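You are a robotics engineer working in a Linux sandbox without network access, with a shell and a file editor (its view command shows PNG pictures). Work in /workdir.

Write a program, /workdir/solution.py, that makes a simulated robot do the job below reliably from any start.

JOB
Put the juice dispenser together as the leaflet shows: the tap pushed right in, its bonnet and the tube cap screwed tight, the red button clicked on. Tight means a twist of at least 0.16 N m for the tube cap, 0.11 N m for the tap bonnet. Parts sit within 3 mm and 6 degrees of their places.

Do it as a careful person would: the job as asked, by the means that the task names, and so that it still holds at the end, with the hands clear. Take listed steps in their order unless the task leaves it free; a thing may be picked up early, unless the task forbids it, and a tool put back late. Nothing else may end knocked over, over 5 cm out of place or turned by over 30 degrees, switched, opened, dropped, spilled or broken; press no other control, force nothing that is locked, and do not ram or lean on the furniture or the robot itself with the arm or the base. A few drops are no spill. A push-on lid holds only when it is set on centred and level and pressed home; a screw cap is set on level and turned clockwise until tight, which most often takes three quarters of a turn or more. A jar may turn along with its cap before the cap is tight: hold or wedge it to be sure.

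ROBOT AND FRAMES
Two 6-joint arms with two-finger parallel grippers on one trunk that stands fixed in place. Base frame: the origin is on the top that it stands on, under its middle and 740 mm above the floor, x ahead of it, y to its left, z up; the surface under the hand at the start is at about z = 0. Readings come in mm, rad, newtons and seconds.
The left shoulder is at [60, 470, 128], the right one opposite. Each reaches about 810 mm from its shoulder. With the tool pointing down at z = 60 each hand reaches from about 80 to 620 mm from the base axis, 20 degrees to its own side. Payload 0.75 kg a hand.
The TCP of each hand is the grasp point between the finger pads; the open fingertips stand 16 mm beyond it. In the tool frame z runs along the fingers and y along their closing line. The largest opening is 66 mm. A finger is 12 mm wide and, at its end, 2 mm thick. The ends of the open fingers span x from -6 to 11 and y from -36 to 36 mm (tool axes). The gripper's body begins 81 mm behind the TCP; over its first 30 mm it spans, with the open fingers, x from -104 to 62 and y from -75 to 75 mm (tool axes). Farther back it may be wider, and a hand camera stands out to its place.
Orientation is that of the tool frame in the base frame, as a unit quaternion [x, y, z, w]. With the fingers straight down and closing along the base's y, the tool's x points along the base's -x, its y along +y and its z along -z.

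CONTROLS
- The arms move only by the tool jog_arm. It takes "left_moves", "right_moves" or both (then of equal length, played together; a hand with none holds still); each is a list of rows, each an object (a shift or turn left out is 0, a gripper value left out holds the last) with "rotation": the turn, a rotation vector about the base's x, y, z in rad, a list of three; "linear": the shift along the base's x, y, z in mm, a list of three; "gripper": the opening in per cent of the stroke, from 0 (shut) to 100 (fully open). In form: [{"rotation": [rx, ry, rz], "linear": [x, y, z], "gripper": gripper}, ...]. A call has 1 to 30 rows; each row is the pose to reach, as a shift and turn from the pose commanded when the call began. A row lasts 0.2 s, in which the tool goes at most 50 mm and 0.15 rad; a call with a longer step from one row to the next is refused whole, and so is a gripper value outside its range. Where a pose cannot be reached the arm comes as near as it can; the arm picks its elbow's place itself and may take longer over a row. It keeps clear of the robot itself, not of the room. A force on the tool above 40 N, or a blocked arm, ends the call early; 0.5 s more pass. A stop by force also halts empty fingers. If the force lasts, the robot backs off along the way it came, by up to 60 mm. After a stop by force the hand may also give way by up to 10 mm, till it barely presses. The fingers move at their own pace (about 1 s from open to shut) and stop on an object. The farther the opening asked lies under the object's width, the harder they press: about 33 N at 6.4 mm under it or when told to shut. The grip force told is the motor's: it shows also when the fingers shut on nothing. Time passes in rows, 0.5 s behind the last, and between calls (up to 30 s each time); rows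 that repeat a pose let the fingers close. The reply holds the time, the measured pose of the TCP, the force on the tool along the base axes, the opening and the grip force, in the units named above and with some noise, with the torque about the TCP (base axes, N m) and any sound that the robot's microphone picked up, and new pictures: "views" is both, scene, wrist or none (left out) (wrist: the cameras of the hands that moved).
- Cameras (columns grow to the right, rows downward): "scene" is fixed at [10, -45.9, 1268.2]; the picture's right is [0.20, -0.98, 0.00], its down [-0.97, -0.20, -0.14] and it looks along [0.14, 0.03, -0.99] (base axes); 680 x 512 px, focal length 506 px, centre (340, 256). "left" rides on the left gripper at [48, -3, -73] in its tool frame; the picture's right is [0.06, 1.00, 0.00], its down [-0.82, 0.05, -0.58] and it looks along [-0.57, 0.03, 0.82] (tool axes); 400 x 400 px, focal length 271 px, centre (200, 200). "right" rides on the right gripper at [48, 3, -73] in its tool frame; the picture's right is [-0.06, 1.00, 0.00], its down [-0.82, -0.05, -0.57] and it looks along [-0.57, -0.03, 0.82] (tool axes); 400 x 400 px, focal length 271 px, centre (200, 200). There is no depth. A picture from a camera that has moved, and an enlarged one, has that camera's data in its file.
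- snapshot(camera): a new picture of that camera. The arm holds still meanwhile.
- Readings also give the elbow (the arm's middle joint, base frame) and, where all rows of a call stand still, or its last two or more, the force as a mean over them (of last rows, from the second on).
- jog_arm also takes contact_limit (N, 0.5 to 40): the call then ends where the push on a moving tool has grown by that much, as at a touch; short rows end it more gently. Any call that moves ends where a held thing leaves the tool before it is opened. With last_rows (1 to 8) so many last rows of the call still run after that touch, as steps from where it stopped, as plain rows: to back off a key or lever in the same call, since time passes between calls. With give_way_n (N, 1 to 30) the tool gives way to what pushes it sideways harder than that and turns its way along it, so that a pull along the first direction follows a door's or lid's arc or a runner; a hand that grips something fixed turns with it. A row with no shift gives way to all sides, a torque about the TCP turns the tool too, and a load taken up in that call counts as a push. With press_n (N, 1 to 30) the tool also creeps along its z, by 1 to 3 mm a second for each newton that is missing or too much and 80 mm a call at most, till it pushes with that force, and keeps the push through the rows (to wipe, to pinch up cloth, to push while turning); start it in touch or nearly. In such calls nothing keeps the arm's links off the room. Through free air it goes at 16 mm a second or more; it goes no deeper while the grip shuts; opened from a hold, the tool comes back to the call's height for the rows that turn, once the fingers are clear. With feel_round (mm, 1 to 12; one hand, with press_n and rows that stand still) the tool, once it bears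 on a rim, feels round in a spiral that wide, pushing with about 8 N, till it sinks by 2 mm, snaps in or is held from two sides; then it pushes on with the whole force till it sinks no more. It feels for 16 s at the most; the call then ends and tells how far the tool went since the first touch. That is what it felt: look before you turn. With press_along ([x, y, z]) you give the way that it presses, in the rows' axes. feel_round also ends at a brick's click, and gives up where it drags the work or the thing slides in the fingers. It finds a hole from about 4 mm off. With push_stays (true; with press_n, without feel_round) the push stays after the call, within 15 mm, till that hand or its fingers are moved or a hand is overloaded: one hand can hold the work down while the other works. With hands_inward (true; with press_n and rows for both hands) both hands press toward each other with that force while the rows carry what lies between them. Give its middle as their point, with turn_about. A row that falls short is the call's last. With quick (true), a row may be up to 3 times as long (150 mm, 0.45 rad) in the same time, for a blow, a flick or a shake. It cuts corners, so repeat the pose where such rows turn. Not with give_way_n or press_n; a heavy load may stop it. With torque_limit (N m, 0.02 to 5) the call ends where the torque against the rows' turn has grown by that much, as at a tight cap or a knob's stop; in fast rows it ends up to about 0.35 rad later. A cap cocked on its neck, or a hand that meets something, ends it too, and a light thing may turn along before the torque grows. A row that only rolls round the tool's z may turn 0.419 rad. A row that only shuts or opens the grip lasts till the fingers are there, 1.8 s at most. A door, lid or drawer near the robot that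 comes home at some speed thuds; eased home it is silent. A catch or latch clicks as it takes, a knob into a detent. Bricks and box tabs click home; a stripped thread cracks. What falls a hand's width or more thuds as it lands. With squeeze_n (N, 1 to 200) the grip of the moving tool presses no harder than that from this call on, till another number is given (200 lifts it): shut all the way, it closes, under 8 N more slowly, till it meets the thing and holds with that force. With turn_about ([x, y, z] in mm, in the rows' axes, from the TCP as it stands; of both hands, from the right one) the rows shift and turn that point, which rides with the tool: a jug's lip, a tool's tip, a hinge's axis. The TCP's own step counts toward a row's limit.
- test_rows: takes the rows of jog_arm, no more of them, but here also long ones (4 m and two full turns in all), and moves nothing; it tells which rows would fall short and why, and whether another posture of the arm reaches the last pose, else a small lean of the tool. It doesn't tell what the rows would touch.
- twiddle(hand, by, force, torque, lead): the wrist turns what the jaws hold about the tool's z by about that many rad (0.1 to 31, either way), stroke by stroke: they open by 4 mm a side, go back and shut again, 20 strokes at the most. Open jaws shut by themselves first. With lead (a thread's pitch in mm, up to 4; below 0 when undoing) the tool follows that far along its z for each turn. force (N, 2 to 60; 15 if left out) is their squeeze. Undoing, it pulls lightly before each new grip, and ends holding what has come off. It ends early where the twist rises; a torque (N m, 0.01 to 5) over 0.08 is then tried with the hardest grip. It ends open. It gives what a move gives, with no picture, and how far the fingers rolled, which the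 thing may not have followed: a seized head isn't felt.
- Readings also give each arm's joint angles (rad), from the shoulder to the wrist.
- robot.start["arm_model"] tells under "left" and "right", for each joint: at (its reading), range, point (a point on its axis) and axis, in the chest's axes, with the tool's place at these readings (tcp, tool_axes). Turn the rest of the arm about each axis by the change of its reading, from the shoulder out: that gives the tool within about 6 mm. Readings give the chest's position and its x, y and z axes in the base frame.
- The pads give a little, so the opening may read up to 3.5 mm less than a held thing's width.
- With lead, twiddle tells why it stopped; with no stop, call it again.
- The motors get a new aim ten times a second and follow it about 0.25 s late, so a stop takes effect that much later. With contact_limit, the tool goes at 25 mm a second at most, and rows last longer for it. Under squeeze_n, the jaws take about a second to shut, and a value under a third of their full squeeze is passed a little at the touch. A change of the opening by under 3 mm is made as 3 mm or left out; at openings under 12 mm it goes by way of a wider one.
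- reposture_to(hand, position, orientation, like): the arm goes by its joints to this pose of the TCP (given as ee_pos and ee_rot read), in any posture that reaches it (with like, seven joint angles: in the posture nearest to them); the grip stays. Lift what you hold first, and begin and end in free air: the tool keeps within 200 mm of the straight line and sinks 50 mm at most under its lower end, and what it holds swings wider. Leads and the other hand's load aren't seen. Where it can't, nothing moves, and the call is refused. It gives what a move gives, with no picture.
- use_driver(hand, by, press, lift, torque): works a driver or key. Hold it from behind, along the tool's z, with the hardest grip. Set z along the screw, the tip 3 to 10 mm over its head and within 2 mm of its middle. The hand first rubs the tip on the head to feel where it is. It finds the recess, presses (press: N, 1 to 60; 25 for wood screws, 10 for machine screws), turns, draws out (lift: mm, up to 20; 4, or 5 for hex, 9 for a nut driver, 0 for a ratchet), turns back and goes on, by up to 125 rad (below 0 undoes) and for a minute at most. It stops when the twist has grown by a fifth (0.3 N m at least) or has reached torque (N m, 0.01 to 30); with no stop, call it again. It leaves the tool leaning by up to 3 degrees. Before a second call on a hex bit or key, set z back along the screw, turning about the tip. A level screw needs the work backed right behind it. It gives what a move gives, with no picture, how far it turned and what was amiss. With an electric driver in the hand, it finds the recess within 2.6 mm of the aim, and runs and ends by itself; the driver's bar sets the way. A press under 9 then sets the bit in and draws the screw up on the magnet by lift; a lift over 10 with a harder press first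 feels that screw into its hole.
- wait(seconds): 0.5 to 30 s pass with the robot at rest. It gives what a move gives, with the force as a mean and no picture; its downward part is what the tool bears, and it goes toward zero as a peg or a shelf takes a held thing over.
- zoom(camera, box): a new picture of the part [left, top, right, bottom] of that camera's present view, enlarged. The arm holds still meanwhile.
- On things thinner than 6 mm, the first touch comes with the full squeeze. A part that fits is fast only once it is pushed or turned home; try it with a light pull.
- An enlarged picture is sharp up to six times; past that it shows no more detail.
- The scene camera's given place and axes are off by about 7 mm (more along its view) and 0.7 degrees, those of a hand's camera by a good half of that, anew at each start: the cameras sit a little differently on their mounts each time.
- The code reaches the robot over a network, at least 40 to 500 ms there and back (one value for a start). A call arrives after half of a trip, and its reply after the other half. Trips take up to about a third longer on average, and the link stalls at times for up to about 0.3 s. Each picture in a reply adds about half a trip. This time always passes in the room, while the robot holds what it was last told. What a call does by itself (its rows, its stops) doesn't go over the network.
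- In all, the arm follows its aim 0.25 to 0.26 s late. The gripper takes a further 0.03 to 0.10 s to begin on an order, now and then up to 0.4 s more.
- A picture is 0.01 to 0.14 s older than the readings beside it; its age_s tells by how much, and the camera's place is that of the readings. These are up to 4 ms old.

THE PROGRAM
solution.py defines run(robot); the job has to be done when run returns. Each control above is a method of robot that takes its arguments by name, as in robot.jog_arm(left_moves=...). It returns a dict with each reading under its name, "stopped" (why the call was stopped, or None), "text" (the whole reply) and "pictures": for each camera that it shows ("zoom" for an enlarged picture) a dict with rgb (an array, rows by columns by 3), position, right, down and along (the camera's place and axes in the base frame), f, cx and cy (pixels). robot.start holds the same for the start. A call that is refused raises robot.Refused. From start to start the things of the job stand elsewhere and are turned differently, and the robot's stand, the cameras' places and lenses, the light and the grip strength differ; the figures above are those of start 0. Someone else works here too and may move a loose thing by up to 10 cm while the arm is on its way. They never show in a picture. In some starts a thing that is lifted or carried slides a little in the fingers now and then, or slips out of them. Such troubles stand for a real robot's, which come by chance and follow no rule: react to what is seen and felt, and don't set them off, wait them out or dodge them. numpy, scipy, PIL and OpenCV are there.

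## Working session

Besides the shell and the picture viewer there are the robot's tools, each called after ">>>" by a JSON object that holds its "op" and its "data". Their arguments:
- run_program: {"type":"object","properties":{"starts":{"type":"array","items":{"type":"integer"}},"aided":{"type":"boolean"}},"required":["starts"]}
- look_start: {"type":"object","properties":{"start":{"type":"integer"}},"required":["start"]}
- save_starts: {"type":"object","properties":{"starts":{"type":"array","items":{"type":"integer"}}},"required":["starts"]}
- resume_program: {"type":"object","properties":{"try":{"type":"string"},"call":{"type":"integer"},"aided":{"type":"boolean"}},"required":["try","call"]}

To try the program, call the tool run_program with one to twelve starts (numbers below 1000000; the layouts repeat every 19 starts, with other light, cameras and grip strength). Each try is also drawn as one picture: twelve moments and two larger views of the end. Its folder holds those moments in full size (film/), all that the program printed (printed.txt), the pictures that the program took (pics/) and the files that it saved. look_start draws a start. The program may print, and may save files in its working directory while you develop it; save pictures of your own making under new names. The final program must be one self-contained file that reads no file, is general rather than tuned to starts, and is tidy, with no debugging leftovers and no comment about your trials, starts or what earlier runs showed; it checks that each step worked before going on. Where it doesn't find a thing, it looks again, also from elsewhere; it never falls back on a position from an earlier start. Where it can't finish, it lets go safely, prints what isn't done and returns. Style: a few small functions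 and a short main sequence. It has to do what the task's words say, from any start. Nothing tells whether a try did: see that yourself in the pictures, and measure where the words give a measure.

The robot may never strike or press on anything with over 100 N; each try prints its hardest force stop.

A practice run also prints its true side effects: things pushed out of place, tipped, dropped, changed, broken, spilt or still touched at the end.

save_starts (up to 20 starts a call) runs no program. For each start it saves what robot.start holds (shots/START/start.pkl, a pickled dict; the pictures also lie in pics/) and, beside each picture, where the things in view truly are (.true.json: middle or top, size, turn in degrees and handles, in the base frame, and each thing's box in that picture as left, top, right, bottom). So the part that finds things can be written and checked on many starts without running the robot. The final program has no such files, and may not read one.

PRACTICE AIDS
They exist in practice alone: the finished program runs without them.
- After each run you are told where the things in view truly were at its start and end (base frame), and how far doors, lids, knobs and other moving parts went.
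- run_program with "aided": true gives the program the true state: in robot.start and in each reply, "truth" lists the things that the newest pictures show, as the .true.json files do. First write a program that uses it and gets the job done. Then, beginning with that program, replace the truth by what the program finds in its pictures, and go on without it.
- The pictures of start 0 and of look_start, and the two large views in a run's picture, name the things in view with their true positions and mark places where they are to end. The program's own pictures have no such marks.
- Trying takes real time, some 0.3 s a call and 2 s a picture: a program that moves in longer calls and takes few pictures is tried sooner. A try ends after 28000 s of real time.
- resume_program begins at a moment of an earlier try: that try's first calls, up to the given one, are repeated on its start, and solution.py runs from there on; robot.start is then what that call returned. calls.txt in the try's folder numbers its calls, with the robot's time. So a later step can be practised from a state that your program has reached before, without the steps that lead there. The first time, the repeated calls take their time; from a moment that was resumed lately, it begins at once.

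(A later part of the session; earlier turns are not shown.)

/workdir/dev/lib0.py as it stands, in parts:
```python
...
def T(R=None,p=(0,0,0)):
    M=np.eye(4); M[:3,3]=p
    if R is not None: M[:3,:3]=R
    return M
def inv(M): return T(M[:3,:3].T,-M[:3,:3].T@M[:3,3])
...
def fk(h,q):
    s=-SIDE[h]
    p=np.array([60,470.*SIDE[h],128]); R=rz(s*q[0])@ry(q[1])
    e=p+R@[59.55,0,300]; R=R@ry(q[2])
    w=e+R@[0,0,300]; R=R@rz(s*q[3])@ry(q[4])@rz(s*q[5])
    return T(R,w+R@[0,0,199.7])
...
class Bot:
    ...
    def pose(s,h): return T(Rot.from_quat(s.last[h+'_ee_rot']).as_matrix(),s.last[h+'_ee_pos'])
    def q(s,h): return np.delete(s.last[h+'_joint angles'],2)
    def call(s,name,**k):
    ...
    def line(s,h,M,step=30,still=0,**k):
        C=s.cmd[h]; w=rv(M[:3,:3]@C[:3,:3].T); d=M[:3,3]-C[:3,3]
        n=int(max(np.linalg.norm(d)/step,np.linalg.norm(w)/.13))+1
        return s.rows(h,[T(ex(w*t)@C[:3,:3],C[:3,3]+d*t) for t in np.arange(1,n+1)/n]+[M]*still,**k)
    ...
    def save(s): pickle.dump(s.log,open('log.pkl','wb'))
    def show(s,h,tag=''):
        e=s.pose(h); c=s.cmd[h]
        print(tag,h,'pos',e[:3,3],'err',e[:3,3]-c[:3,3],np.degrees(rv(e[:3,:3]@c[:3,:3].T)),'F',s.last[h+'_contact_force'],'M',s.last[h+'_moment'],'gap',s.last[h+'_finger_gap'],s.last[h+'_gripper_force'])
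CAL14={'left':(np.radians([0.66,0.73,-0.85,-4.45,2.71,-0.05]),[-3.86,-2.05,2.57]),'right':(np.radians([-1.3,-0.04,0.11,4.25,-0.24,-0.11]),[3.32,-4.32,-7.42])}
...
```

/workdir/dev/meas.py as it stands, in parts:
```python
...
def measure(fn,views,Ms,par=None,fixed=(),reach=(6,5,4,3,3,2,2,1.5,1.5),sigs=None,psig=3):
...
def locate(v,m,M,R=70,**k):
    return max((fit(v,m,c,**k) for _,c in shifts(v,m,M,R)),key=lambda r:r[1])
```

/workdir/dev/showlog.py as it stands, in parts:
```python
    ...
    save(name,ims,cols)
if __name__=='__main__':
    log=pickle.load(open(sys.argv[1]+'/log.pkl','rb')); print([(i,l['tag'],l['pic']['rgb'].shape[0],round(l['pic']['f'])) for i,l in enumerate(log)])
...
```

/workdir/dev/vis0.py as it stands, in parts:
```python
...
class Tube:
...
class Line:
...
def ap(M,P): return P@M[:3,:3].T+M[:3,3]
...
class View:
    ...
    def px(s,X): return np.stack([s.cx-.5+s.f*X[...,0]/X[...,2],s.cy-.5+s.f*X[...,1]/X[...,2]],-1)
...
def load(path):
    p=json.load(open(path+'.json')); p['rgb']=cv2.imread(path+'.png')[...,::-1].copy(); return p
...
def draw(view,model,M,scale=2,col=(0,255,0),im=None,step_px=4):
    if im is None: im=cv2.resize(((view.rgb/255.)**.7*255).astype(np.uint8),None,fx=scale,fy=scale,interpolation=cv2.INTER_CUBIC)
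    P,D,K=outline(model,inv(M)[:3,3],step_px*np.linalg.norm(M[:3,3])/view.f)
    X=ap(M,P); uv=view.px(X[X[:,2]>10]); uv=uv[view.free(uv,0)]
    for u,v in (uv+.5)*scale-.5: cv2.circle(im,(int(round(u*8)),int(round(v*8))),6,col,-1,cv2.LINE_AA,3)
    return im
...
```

View /workdir/pics/a.png

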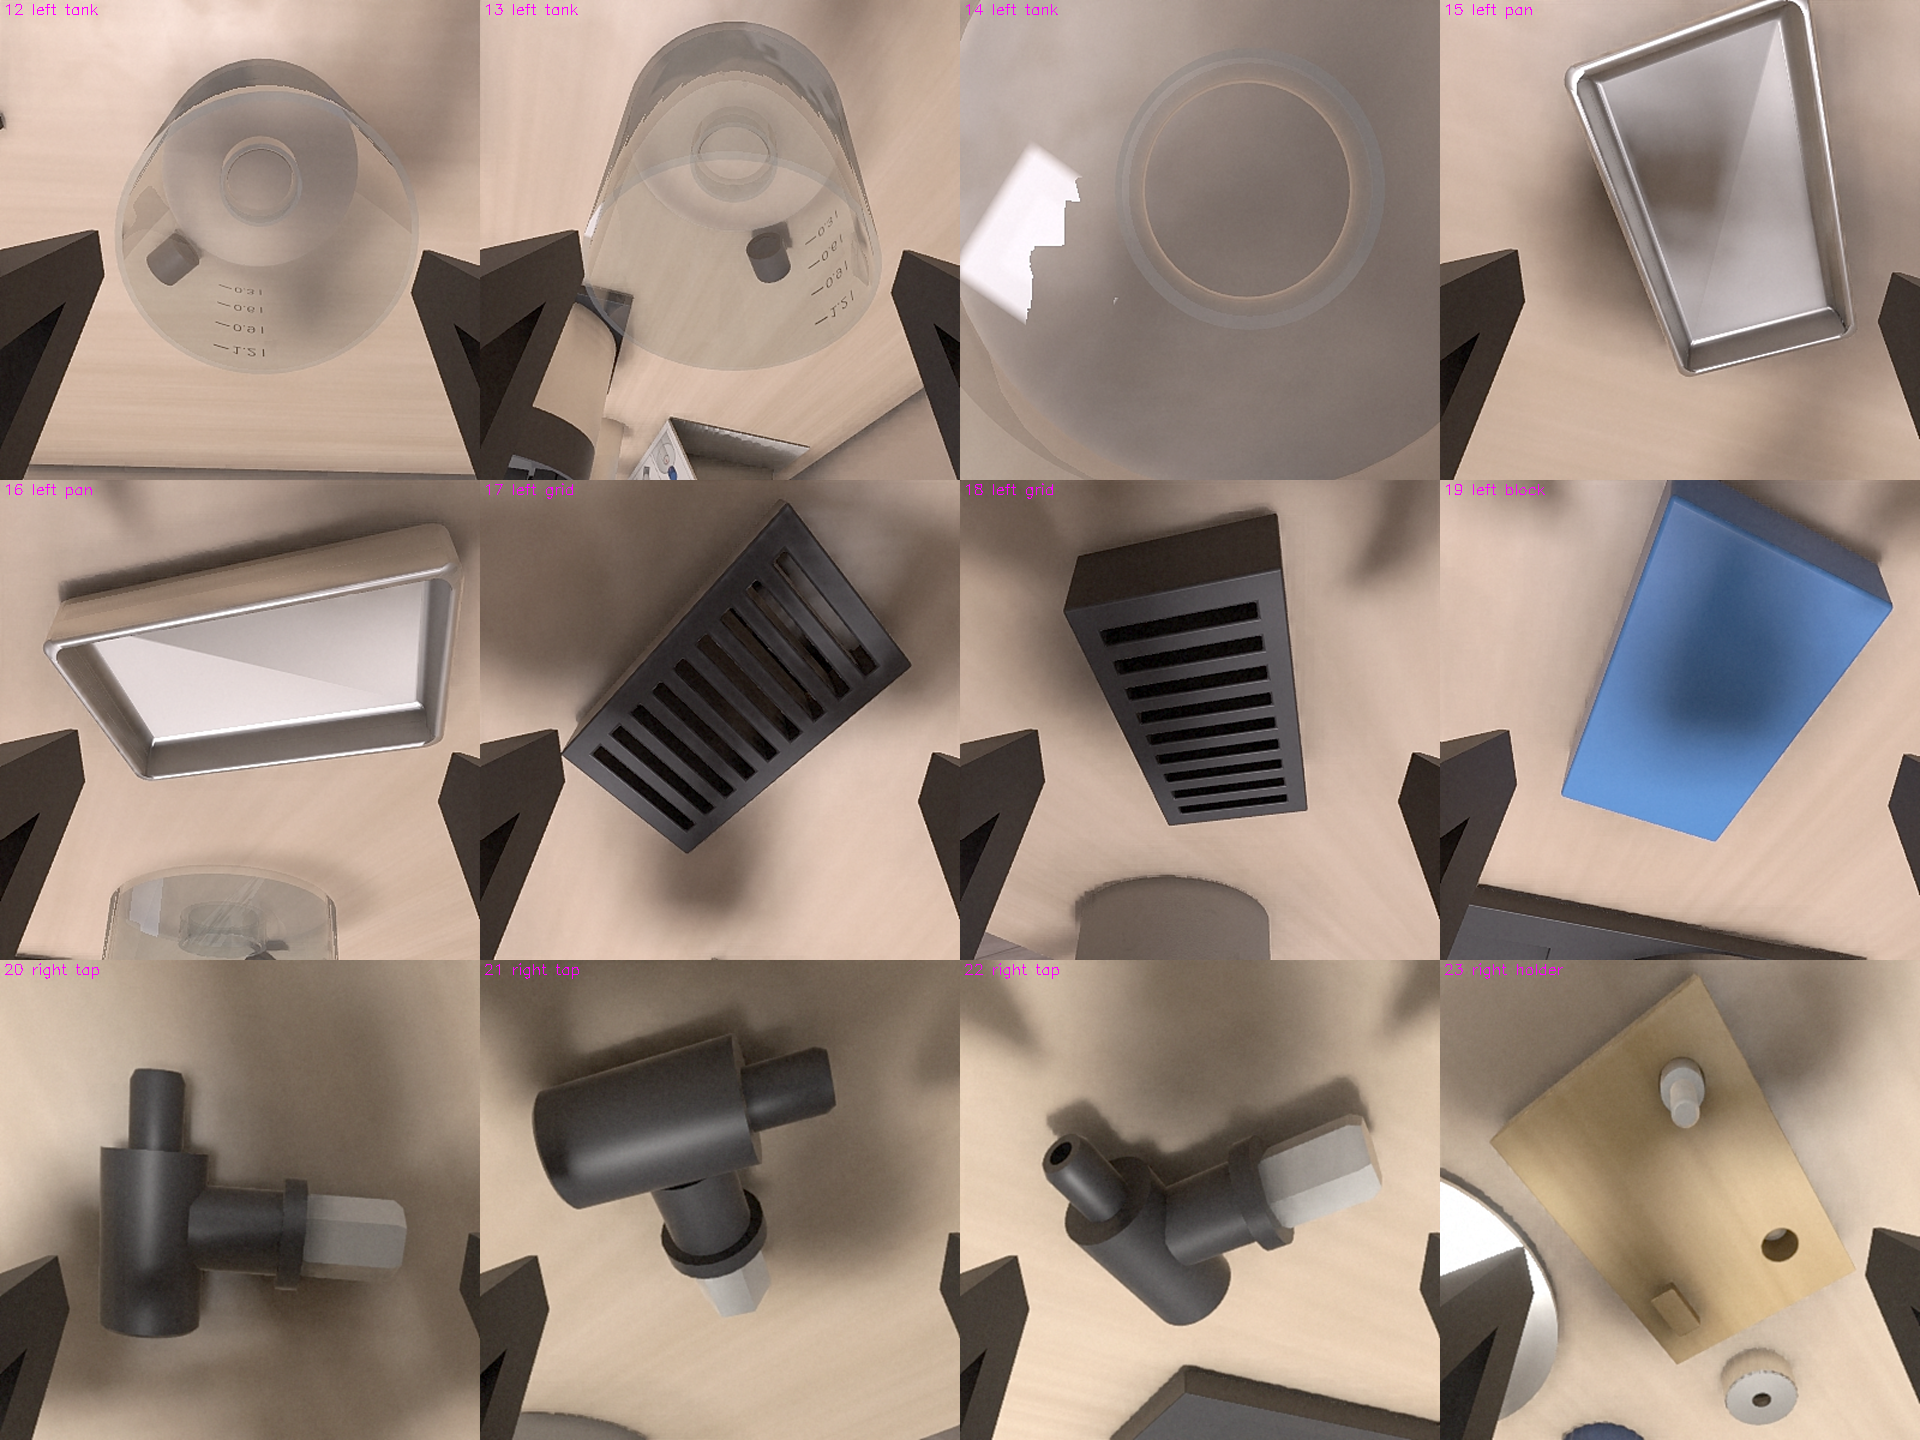

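View /workdir/pics/b.png

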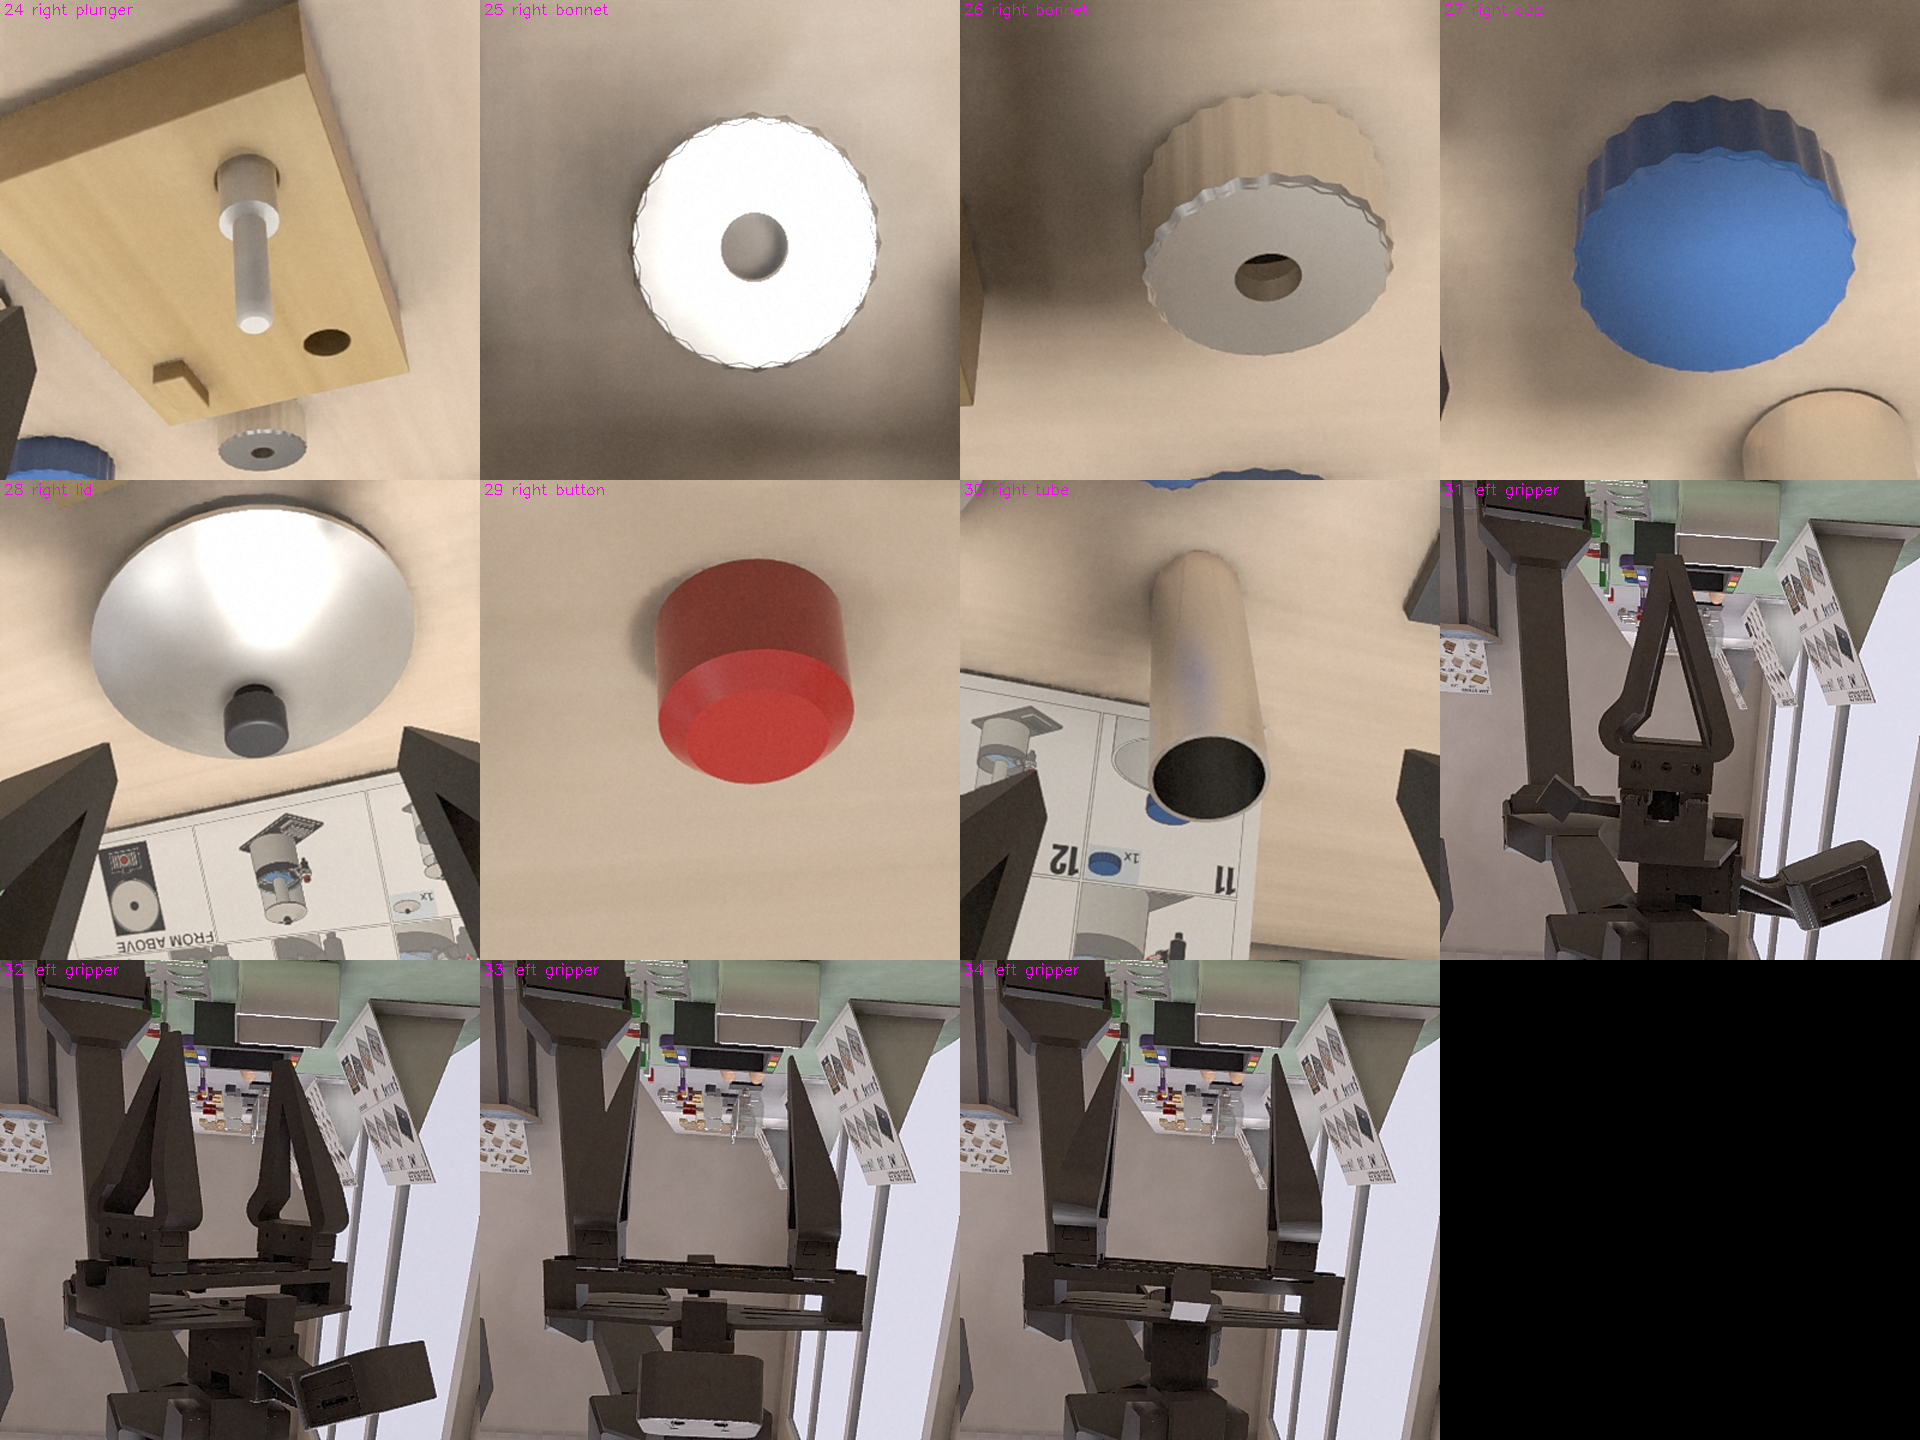

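```bash
cd /workdir/dev; cat > t5.py <<'EOF'
from meas import *
from lib0 import *
log=pickle.load(open('../runs/005_start14/log.pkl','rb'))
def toolpose(rd,h):
    q=np.delete(rd[h+'_joint angles'],2); tool=T(Rot.from_quat(rd[h+'_ee_rot']).as_matrix(),rd[h+'_ee_pos'])
    return tool, tool@inv(fk(h,q))@fk(h,q+CAL14[h][0])
def cview(l):
    h=l['cam']; v=View(l['pic']); tool,true=toolpose(l['read'],h)
    v.mount=T(None,CAL14[h][1])@inv(tool)@v.pose
    v.pose=true@v.mount
    return v
def rect(v,O,ex_,ey_,xr,yr,s=4,grid=10):
    xs=np.arange(xr[0],xr[1],1/s); ys=np.arange(yr[0],yr[1],1/s)
    P=np.array(O)+xs[None,:,None]*np.array(ex_)+ys[:,None,None]*np.array(ey_)
    uv=v.px(ap(inv(v.pose),P)).astype(np.float32)
    im=cv2.remap(((v.rgb/255.)**.55*255).astype(np.uint8),uv[...,0],uv[...,1],cv2.INTER_CUBIC)
    ov=im.copy()
    for x in np.arange(np.ceil(xr[0]/grid)*grid,xr[1],grid):
        u=int((x-xr[0])*s); cv2.line(ov,(u,0),(u,len(ys)),(0,255,255) if x else (255,0,0)); cv2.putText(im,'%d'%x,(u+1,10),0,.33,(255,0,0))
    for y in np.arange(np.ceil(yr[0]/grid)*grid,yr[1],grid):
        u=int((y-yr[0])*s); cv2.line(ov,(0,u),(len(xs),u),(0,255,255) if y else (255,0,0)); cv2.putText(im,'%d'%y,(1,u-1),0,.33,(255,0,0))
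    return cv2.addWeighted(im,.75,ov,.25,0)
if __name__=='__main__':
    ims=[]
    for i,a in((31,0),(33,1)):
        v=cview(log[i]); M=toolpose(log[i]['read'],'right')[1]
        ims.append(rect(v,M[:3,3],M[:3,a],-M[:3,2],(-120,100),(-30,170)))
    save('a',ims)
    ims=[]
    for i in(0,2,3,6,8,9):
        l=log[i]; v=cview(l); h=l['cam']; gap=l['read'][h+'_finger_gap']
        m=[Line([[-25,s*gap/2,-50],[-6,s*gap/2,16],[6,s*gap/2,16],[25,s*gap/2,-50]]) for s in(-1,1)]
        ims.append(draw(v,m,inv(v.mount),1.6)); print(gap)
    save('b',ims)
EOF
python3 t5.py
```

```text
65.9
19.9
0.0
65.9
19.9
0.0
```

View /workdir/pics/a.png

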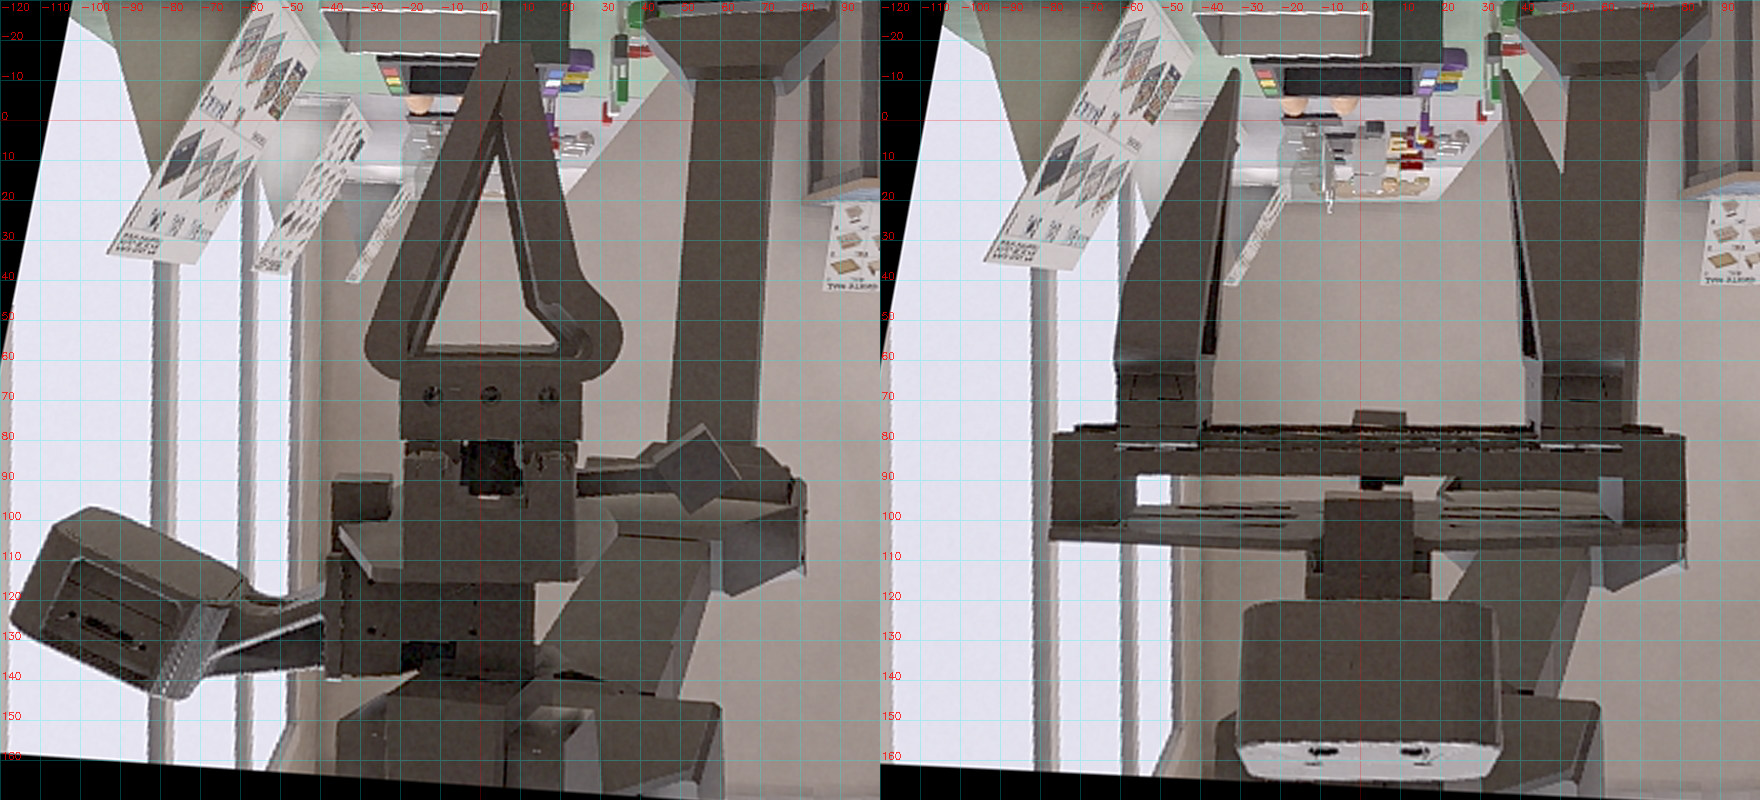

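View /workdir/pics/b.png

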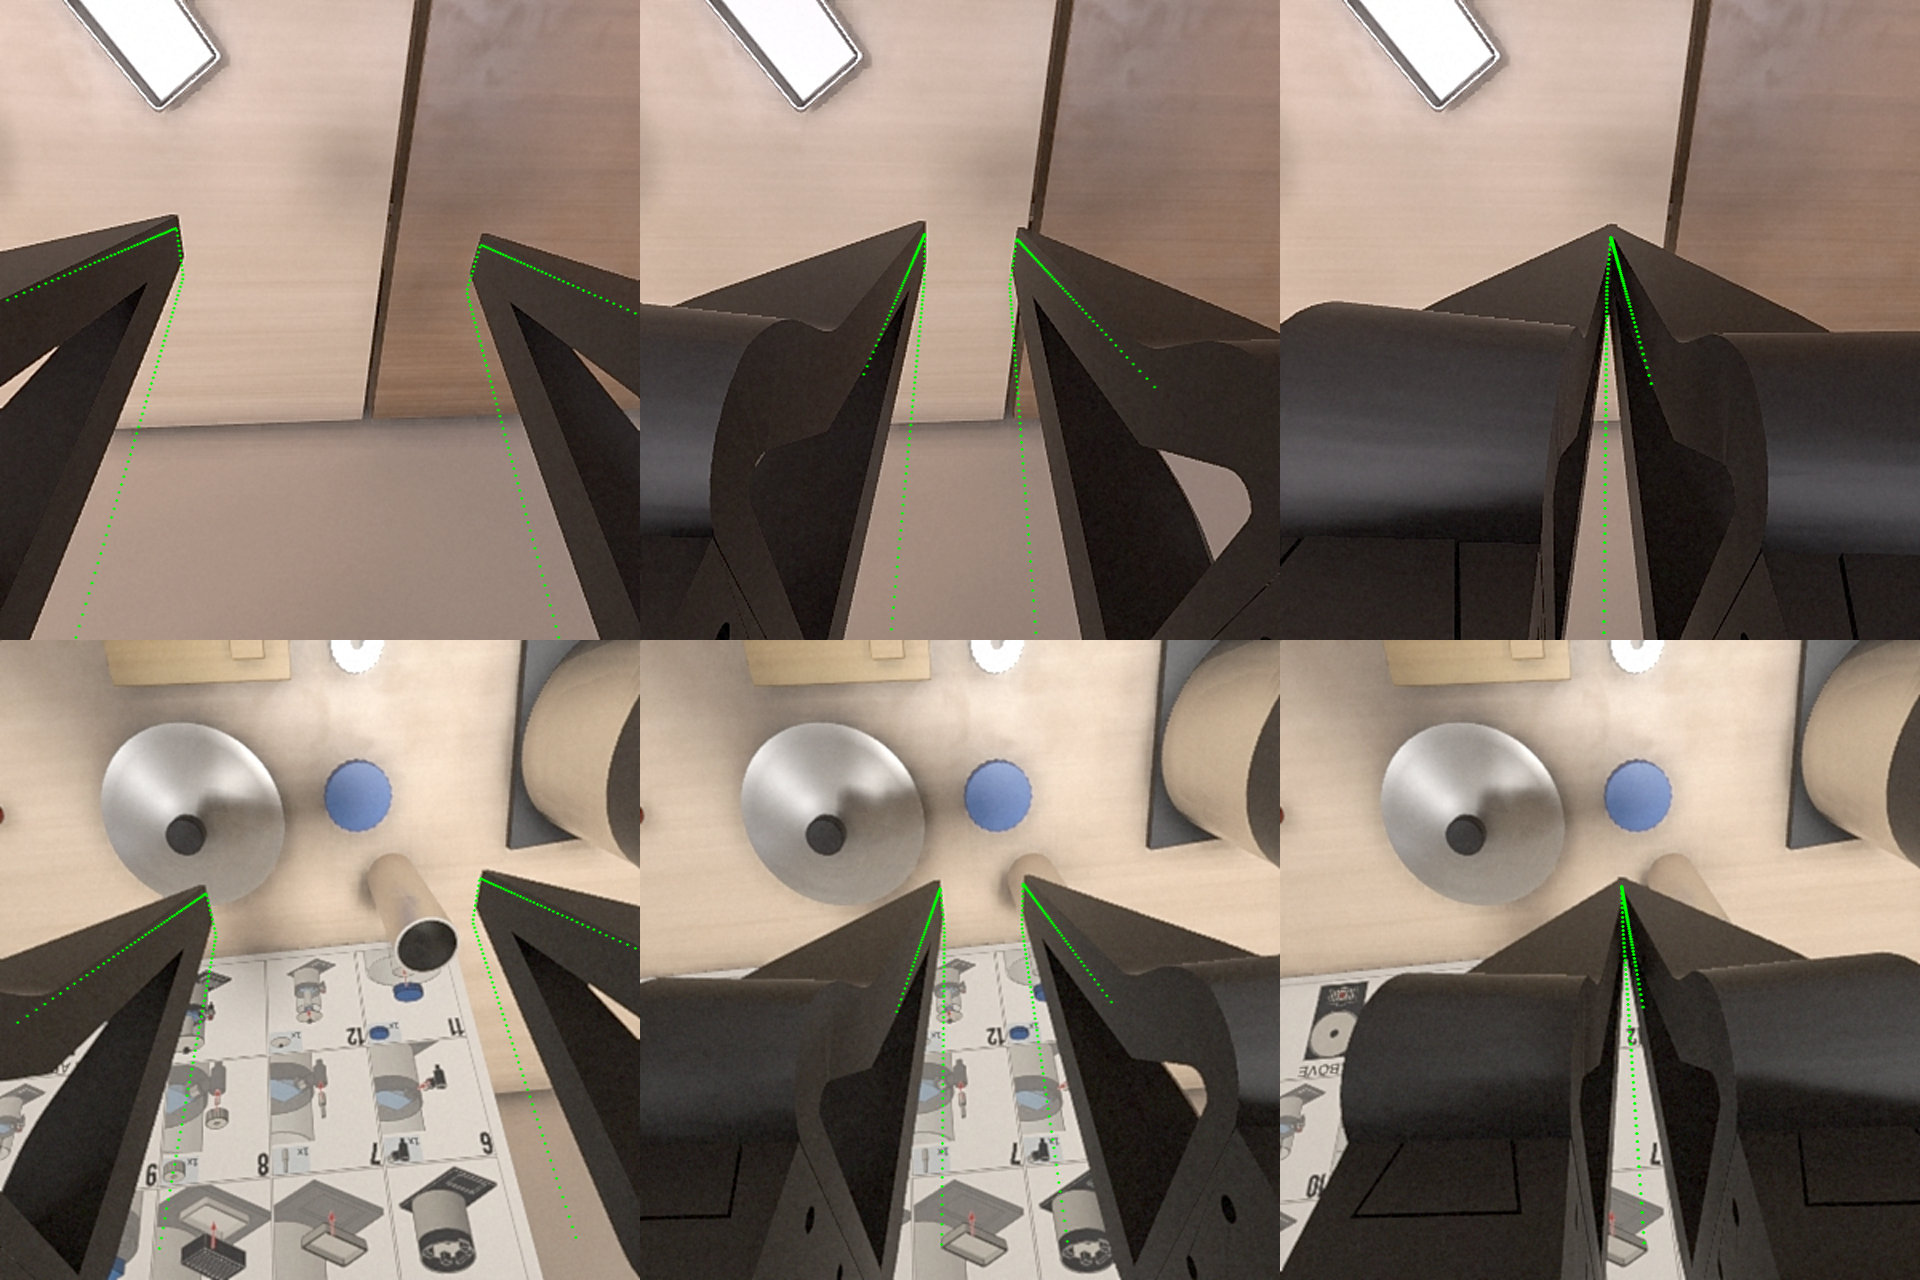

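```bash
cd /workdir/dev; cat > t6.py <<'EOF'
from t5 import *
import sys
Y=rx(-np.pi/2)
def hexring(r,y,ph): return [[r*np.cos(a+ph),y,r*np.sin(a+ph)] for a in np.arange(6)*np.pi/3]
def tap(rb=12,z0=-18,z1=21,rs=6.2,z2=-35,rn=9.5,y0=30,y1=35,rc=12.5,rh=9.5,y2=53,y3=56,rt=7,ph=0.):
    m=[Tube([0,0,0],rb,z0,z1-1),Tube([0,0,0],rs,z2+1,z0),Tube([0,0,0],rn,8,y0,R=Y),Tube([0,0,0],rc,y0,y1,R=Y),Tube([0,0,0],rh*.85,y1,y2,R=Y,edges=False)]
    a,b,c=hexring(rh,y1,ph),hexring(rh,y2,ph),hexring(rt,y3,ph)
    m+=[Line([p,q]) for p,q in zip(a,b)]+[Line(b,True),Line(c,True)]
    return m
def tank(ro=65,ri=62,h=120,rs=12,zs=28,y0=62,y1=88,so=25,si=21,sz=20,zf=3):
    return [Tube([0,0,0],ro,0,h,ri,solid=False),Tube([0,0,zs],rs,-y1,-y0,R=Y),Tube([0,0,0],so,zf,sz,si,solid=False)]
def rectl(w,d,z): return Line([[a*w/2,b*d/2,z] for a,b in[(-1,-1),(1,-1),(1,1),(-1,1)]],True)
def pan(w=90,d=56,h=16,wi=84,di=50,wf=80,df=46,zf=2.):
    return [Box([0,0,h/2-.5],[w,d,h-1],edges=False) for _ in []]+[rectl(w,d,h-1),rectl(wi,di,h-1),rectl(wf,df,zf)]
def grid(w=80,d=46,h=21,pitch=8,sw=4.5,sl=36):
    return [Box([0,0,h/2],[w,d,h])]+[Line([[i*pitch+a*sw/2,b*sl/2,h] for a,b in[(-1,-1),(1,-1),(1,1),(-1,1)]],True) for i in range(-4,5)]
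def block(w=95,d=56,h=21): return [Box([0,0,h/2],[w,d,h])]
def holder(w=110,d=80,h=24,hx=-25,hy=-22,hr=7,px=35,py=-21,pr=6,pz=34,sr=3.5,sz=60,bx=-25,by=28,bw=20,bd=8,bz=29):
    return [Box([0,0,h/2],[w,d,h]),Tube([hx,hy,0],hr,h-1,h),Tube([px,py,0],pr,h,pz),Tube([px,py,0],sr,pz,sz-1),Box([bx,by,(h+bz)/2],[bw,bd,bz-h])]
def bonnet(r=16.2,h=16,ri=4.3): return [Tube([0,0,0],r,0,h,ri)]
def cap(r=24.2,h=16): return [Tube([0,0,0],r,0,h)]
def button(r=11,h=13,rt=8,ht=16): return [Tube([0,0,0],r,0,h),Tube([0,0,0],rt,ht-.1,ht)]
def tube(r=20,h=120,ri=18.5): return [Tube([0,0,0],r,0,h,ri)]
def lid(r=67,z0=6,z1=8,rk=12,k0=33,k1=46.5): return [Tube([0,0,0],r,z0,z1),Tube([0,0,0],rk,k0,k1)]
tr={t['name']:t for t in log[0]['truth']}
import json
tr={t['name']:t for t in json.load(open('../shots/14/pics/000_scene.true.json'))['things']}
def W(n,off=(0,0,0),R=np.eye(3)):
    t=tr[n]; return T(rz(np.radians(t['yaw']))@R,t['centre'] if n=='tap body' else t['centre'][:2]+[0])@T(None,off)
S='../runs/003_start14/pics/'
jobs={'tap':(tap,W('tap body',(0,-22,7),ry(np.pi/2)),[20,21,22],['013'],('z1','ph','z0')),
'tank':(tank,W('juice tank',(0,11.5,0)),[12,13,14],['012'],('h',)),
'pan':(pan,W('drip pan'),[15,16],['009'],('h',)),
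'grid':(grid,W('drip grid'),[17,18],['010'],('w',)),
'block':(block,W('cooling block'),[19],['011'],('w',)),
'holder':(holder,W('tap holder'),[23,24],['021'],('w',)),
'bonnet':(bonnet,W('tap bonnet'),[25,26],['018'],('h',)),
'cap':(cap,W('tube cap'),[27],['020'],('h',)),
'button':(button,W('tap button'),[29],['019'],('r',)),
'tube':(tube,W('ice tube'),[30],['016'],('r',)),
'lid':(lid,W('tank lid'),[28],['017'],('r',))}
def fmask(v,gap):
    m=np.zeros(v.rgb.shape[:2],np.uint8)
    for s in(-1,1):
        P=np.array([[x,s*(gap/2+y),z] for xs,ys,z in[((-4,10),(-1,3),17),((-25,26),(2,26),-40)] for x in xs for y in ys])
        cv2.fillConvexPoly(m,cv2.convexHull(v.px(ap(inv(v.mount),P)).astype(np.int32)),1)
    return m>0
if __name__=='__main__':
  ims=[]
  for n in sys.argv[1:]:
    fn,Wd,idx,sc,fixed=jobs[n]; views=[];Ms=[];sigs=[]
    for i in idx:
        v=cview(log[i]); v.mask=fmask(v,66); views.append(v); sigs.append((5,5,5,.01,.01,.01))
    for s in sc:
        v=View(load(S+s+'_zoom')); v.pose=T(None,[-9,-13,1])@v.pose; views.append(v); sigs.append((5,5,5,.01,.01,.01))
    for v,sg in zip(views,sigs):
        M,s,H=locate(v,fn(),inv(v.pose)@Wd,R=25 if v.mask is not None else 50,sig=sg); Ms.append(M)
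    print(n); par,Ms=measure(fn,views,Ms,fixed=fixed,sigs=sigs,reach=(12,10,8,6,5,4,3,3,2,2))
    for v,M in zip(views,Ms):
        E=inv(Wd)@v.pose@M; print('   ',E[:3,3],np.degrees(rv(E))); im=draw(v,fn(**par),M,1.2); ims.append(im if im.shape[1]<500 else im[67:547,168:648])
  save('a',ims,4)
EOF
python3 t6.py tap tank pan grid block
```

```text
tap
{'rb': 11.34, 'z0': -18.0, 'z1': 21.0, 'rs': 6.06, 'z2': -34.63, 'rn': 9.65, 'y0': 29.82, 'y1': 33.49, 'rc': 12.43, 'rh': 9.73, 'y2': 52.22, 'y3': 55.76, 'rt': 6.77, 'ph': 0.0}
sd {'rb': 0.08, 'rs': 0.07, 'z2': 0.17, 'rn': 0.08, 'y0': 0.12, 'y1': 0.15, 'rc': 0.08, 'rh': 0.09, 'y2': 0.23, 'y3': 0.25, 'rt': 0.26}
score [0.21 0.12 0.07 0.11]
    [ 0.1  -5.93  2.26] [-0.83 -0.07 -3.02]
    [ 5.6  -3.97 -1.45] [ 0.27  2.47 -1.35]
    [4.96 0.74 7.56] [-1.39 -1.57  1.29]
    [ 8.26 -4.96  7.16] [-0.86 -0.95 -0.39]
tank
{'ro': 65.51, 'ri': 65.41, 'h': 120.0, 'rs': 12.9, 'zs': 21.64, 'y0': 63.27, 'y1': 86.83, 'so': 25.34, 'si': 21.14, 'sz': 21.14, 'zf': 3.28}
sd {'ro': 0.09, 'ri': 0.1, 'rs': 0.06, 'zs': 0.57, 'y0': 0.4, 'y1': 0.43, 'so': 0.05, 'si': 0.05, 'sz': 0.15, 'zf': 0.15}
score [0.48 0.44 0.19 0.34]
    [ 3.83  7.19 -2.7 ] [0.26 0.35 0.2 ]
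    [ 2.37  5.58 -2.24] [1.53 0.08 0.68]
    [ 3.52  7.91 -7.21] [ 4.19 -2.4   0.01]
    [  3.32  -9.86 -18.56] [ 0.4  -0.12  0.13]
pan
{'w': 88.55, 'd': 54.99, 'h': 16.0, 'wi': 84.8, 'di': 51.2, 'wf': 79.75, 'df': 46.21, 'zf': 3.7}
sd {'w': 0.39, 'd': 0.24, 'wi': 0.37, 'di': 0.22, 'wf': 0.35, 'df': 0.2, 'zf': 0.07}
score [0.53 0.42 0.72]
    [-0.97 -8.   -1.05] [-1.4  -1.22  0.7 ]
    [-0.45 -6.12 -0.56] [-0.08 -0.73  0.7 ]
    [  1.56   3.14 -10.15] [-0.63  0.52  0.66]
grid
{'w': 80.0, 'd': 46.17, 'h': 24.35, 'pitch': 8.03, 'sw': 4.19, 'sl': 35.05}
sd {'d': 0.05, 'h': 0.13, 'pitch': 0.01, 'sw': 0.02, 'sl': 0.07}
score [0.65 0.68 0.52]
    [ 1.05  2.33 -4.8 ] [-0.3  -0.02  1.22]
    [-0.89  3.79 -3.9 ] [0.51 0.03 0.95]
    [ -5.57  -6.53 -17.11] [1.64 0.41 0.74]
block
{'w': 95.0, 'd': 55.51, 'h': 20.99}
sd {'d': 0.07, 'h': 0.12}
score [0.68 0.87]
    [3.78 2.18 0.08] [-0.09 -1.12  0.59]
    [ -6.49  -5.93 -16.9 ] [ 0.38 -0.06  0.28]
```

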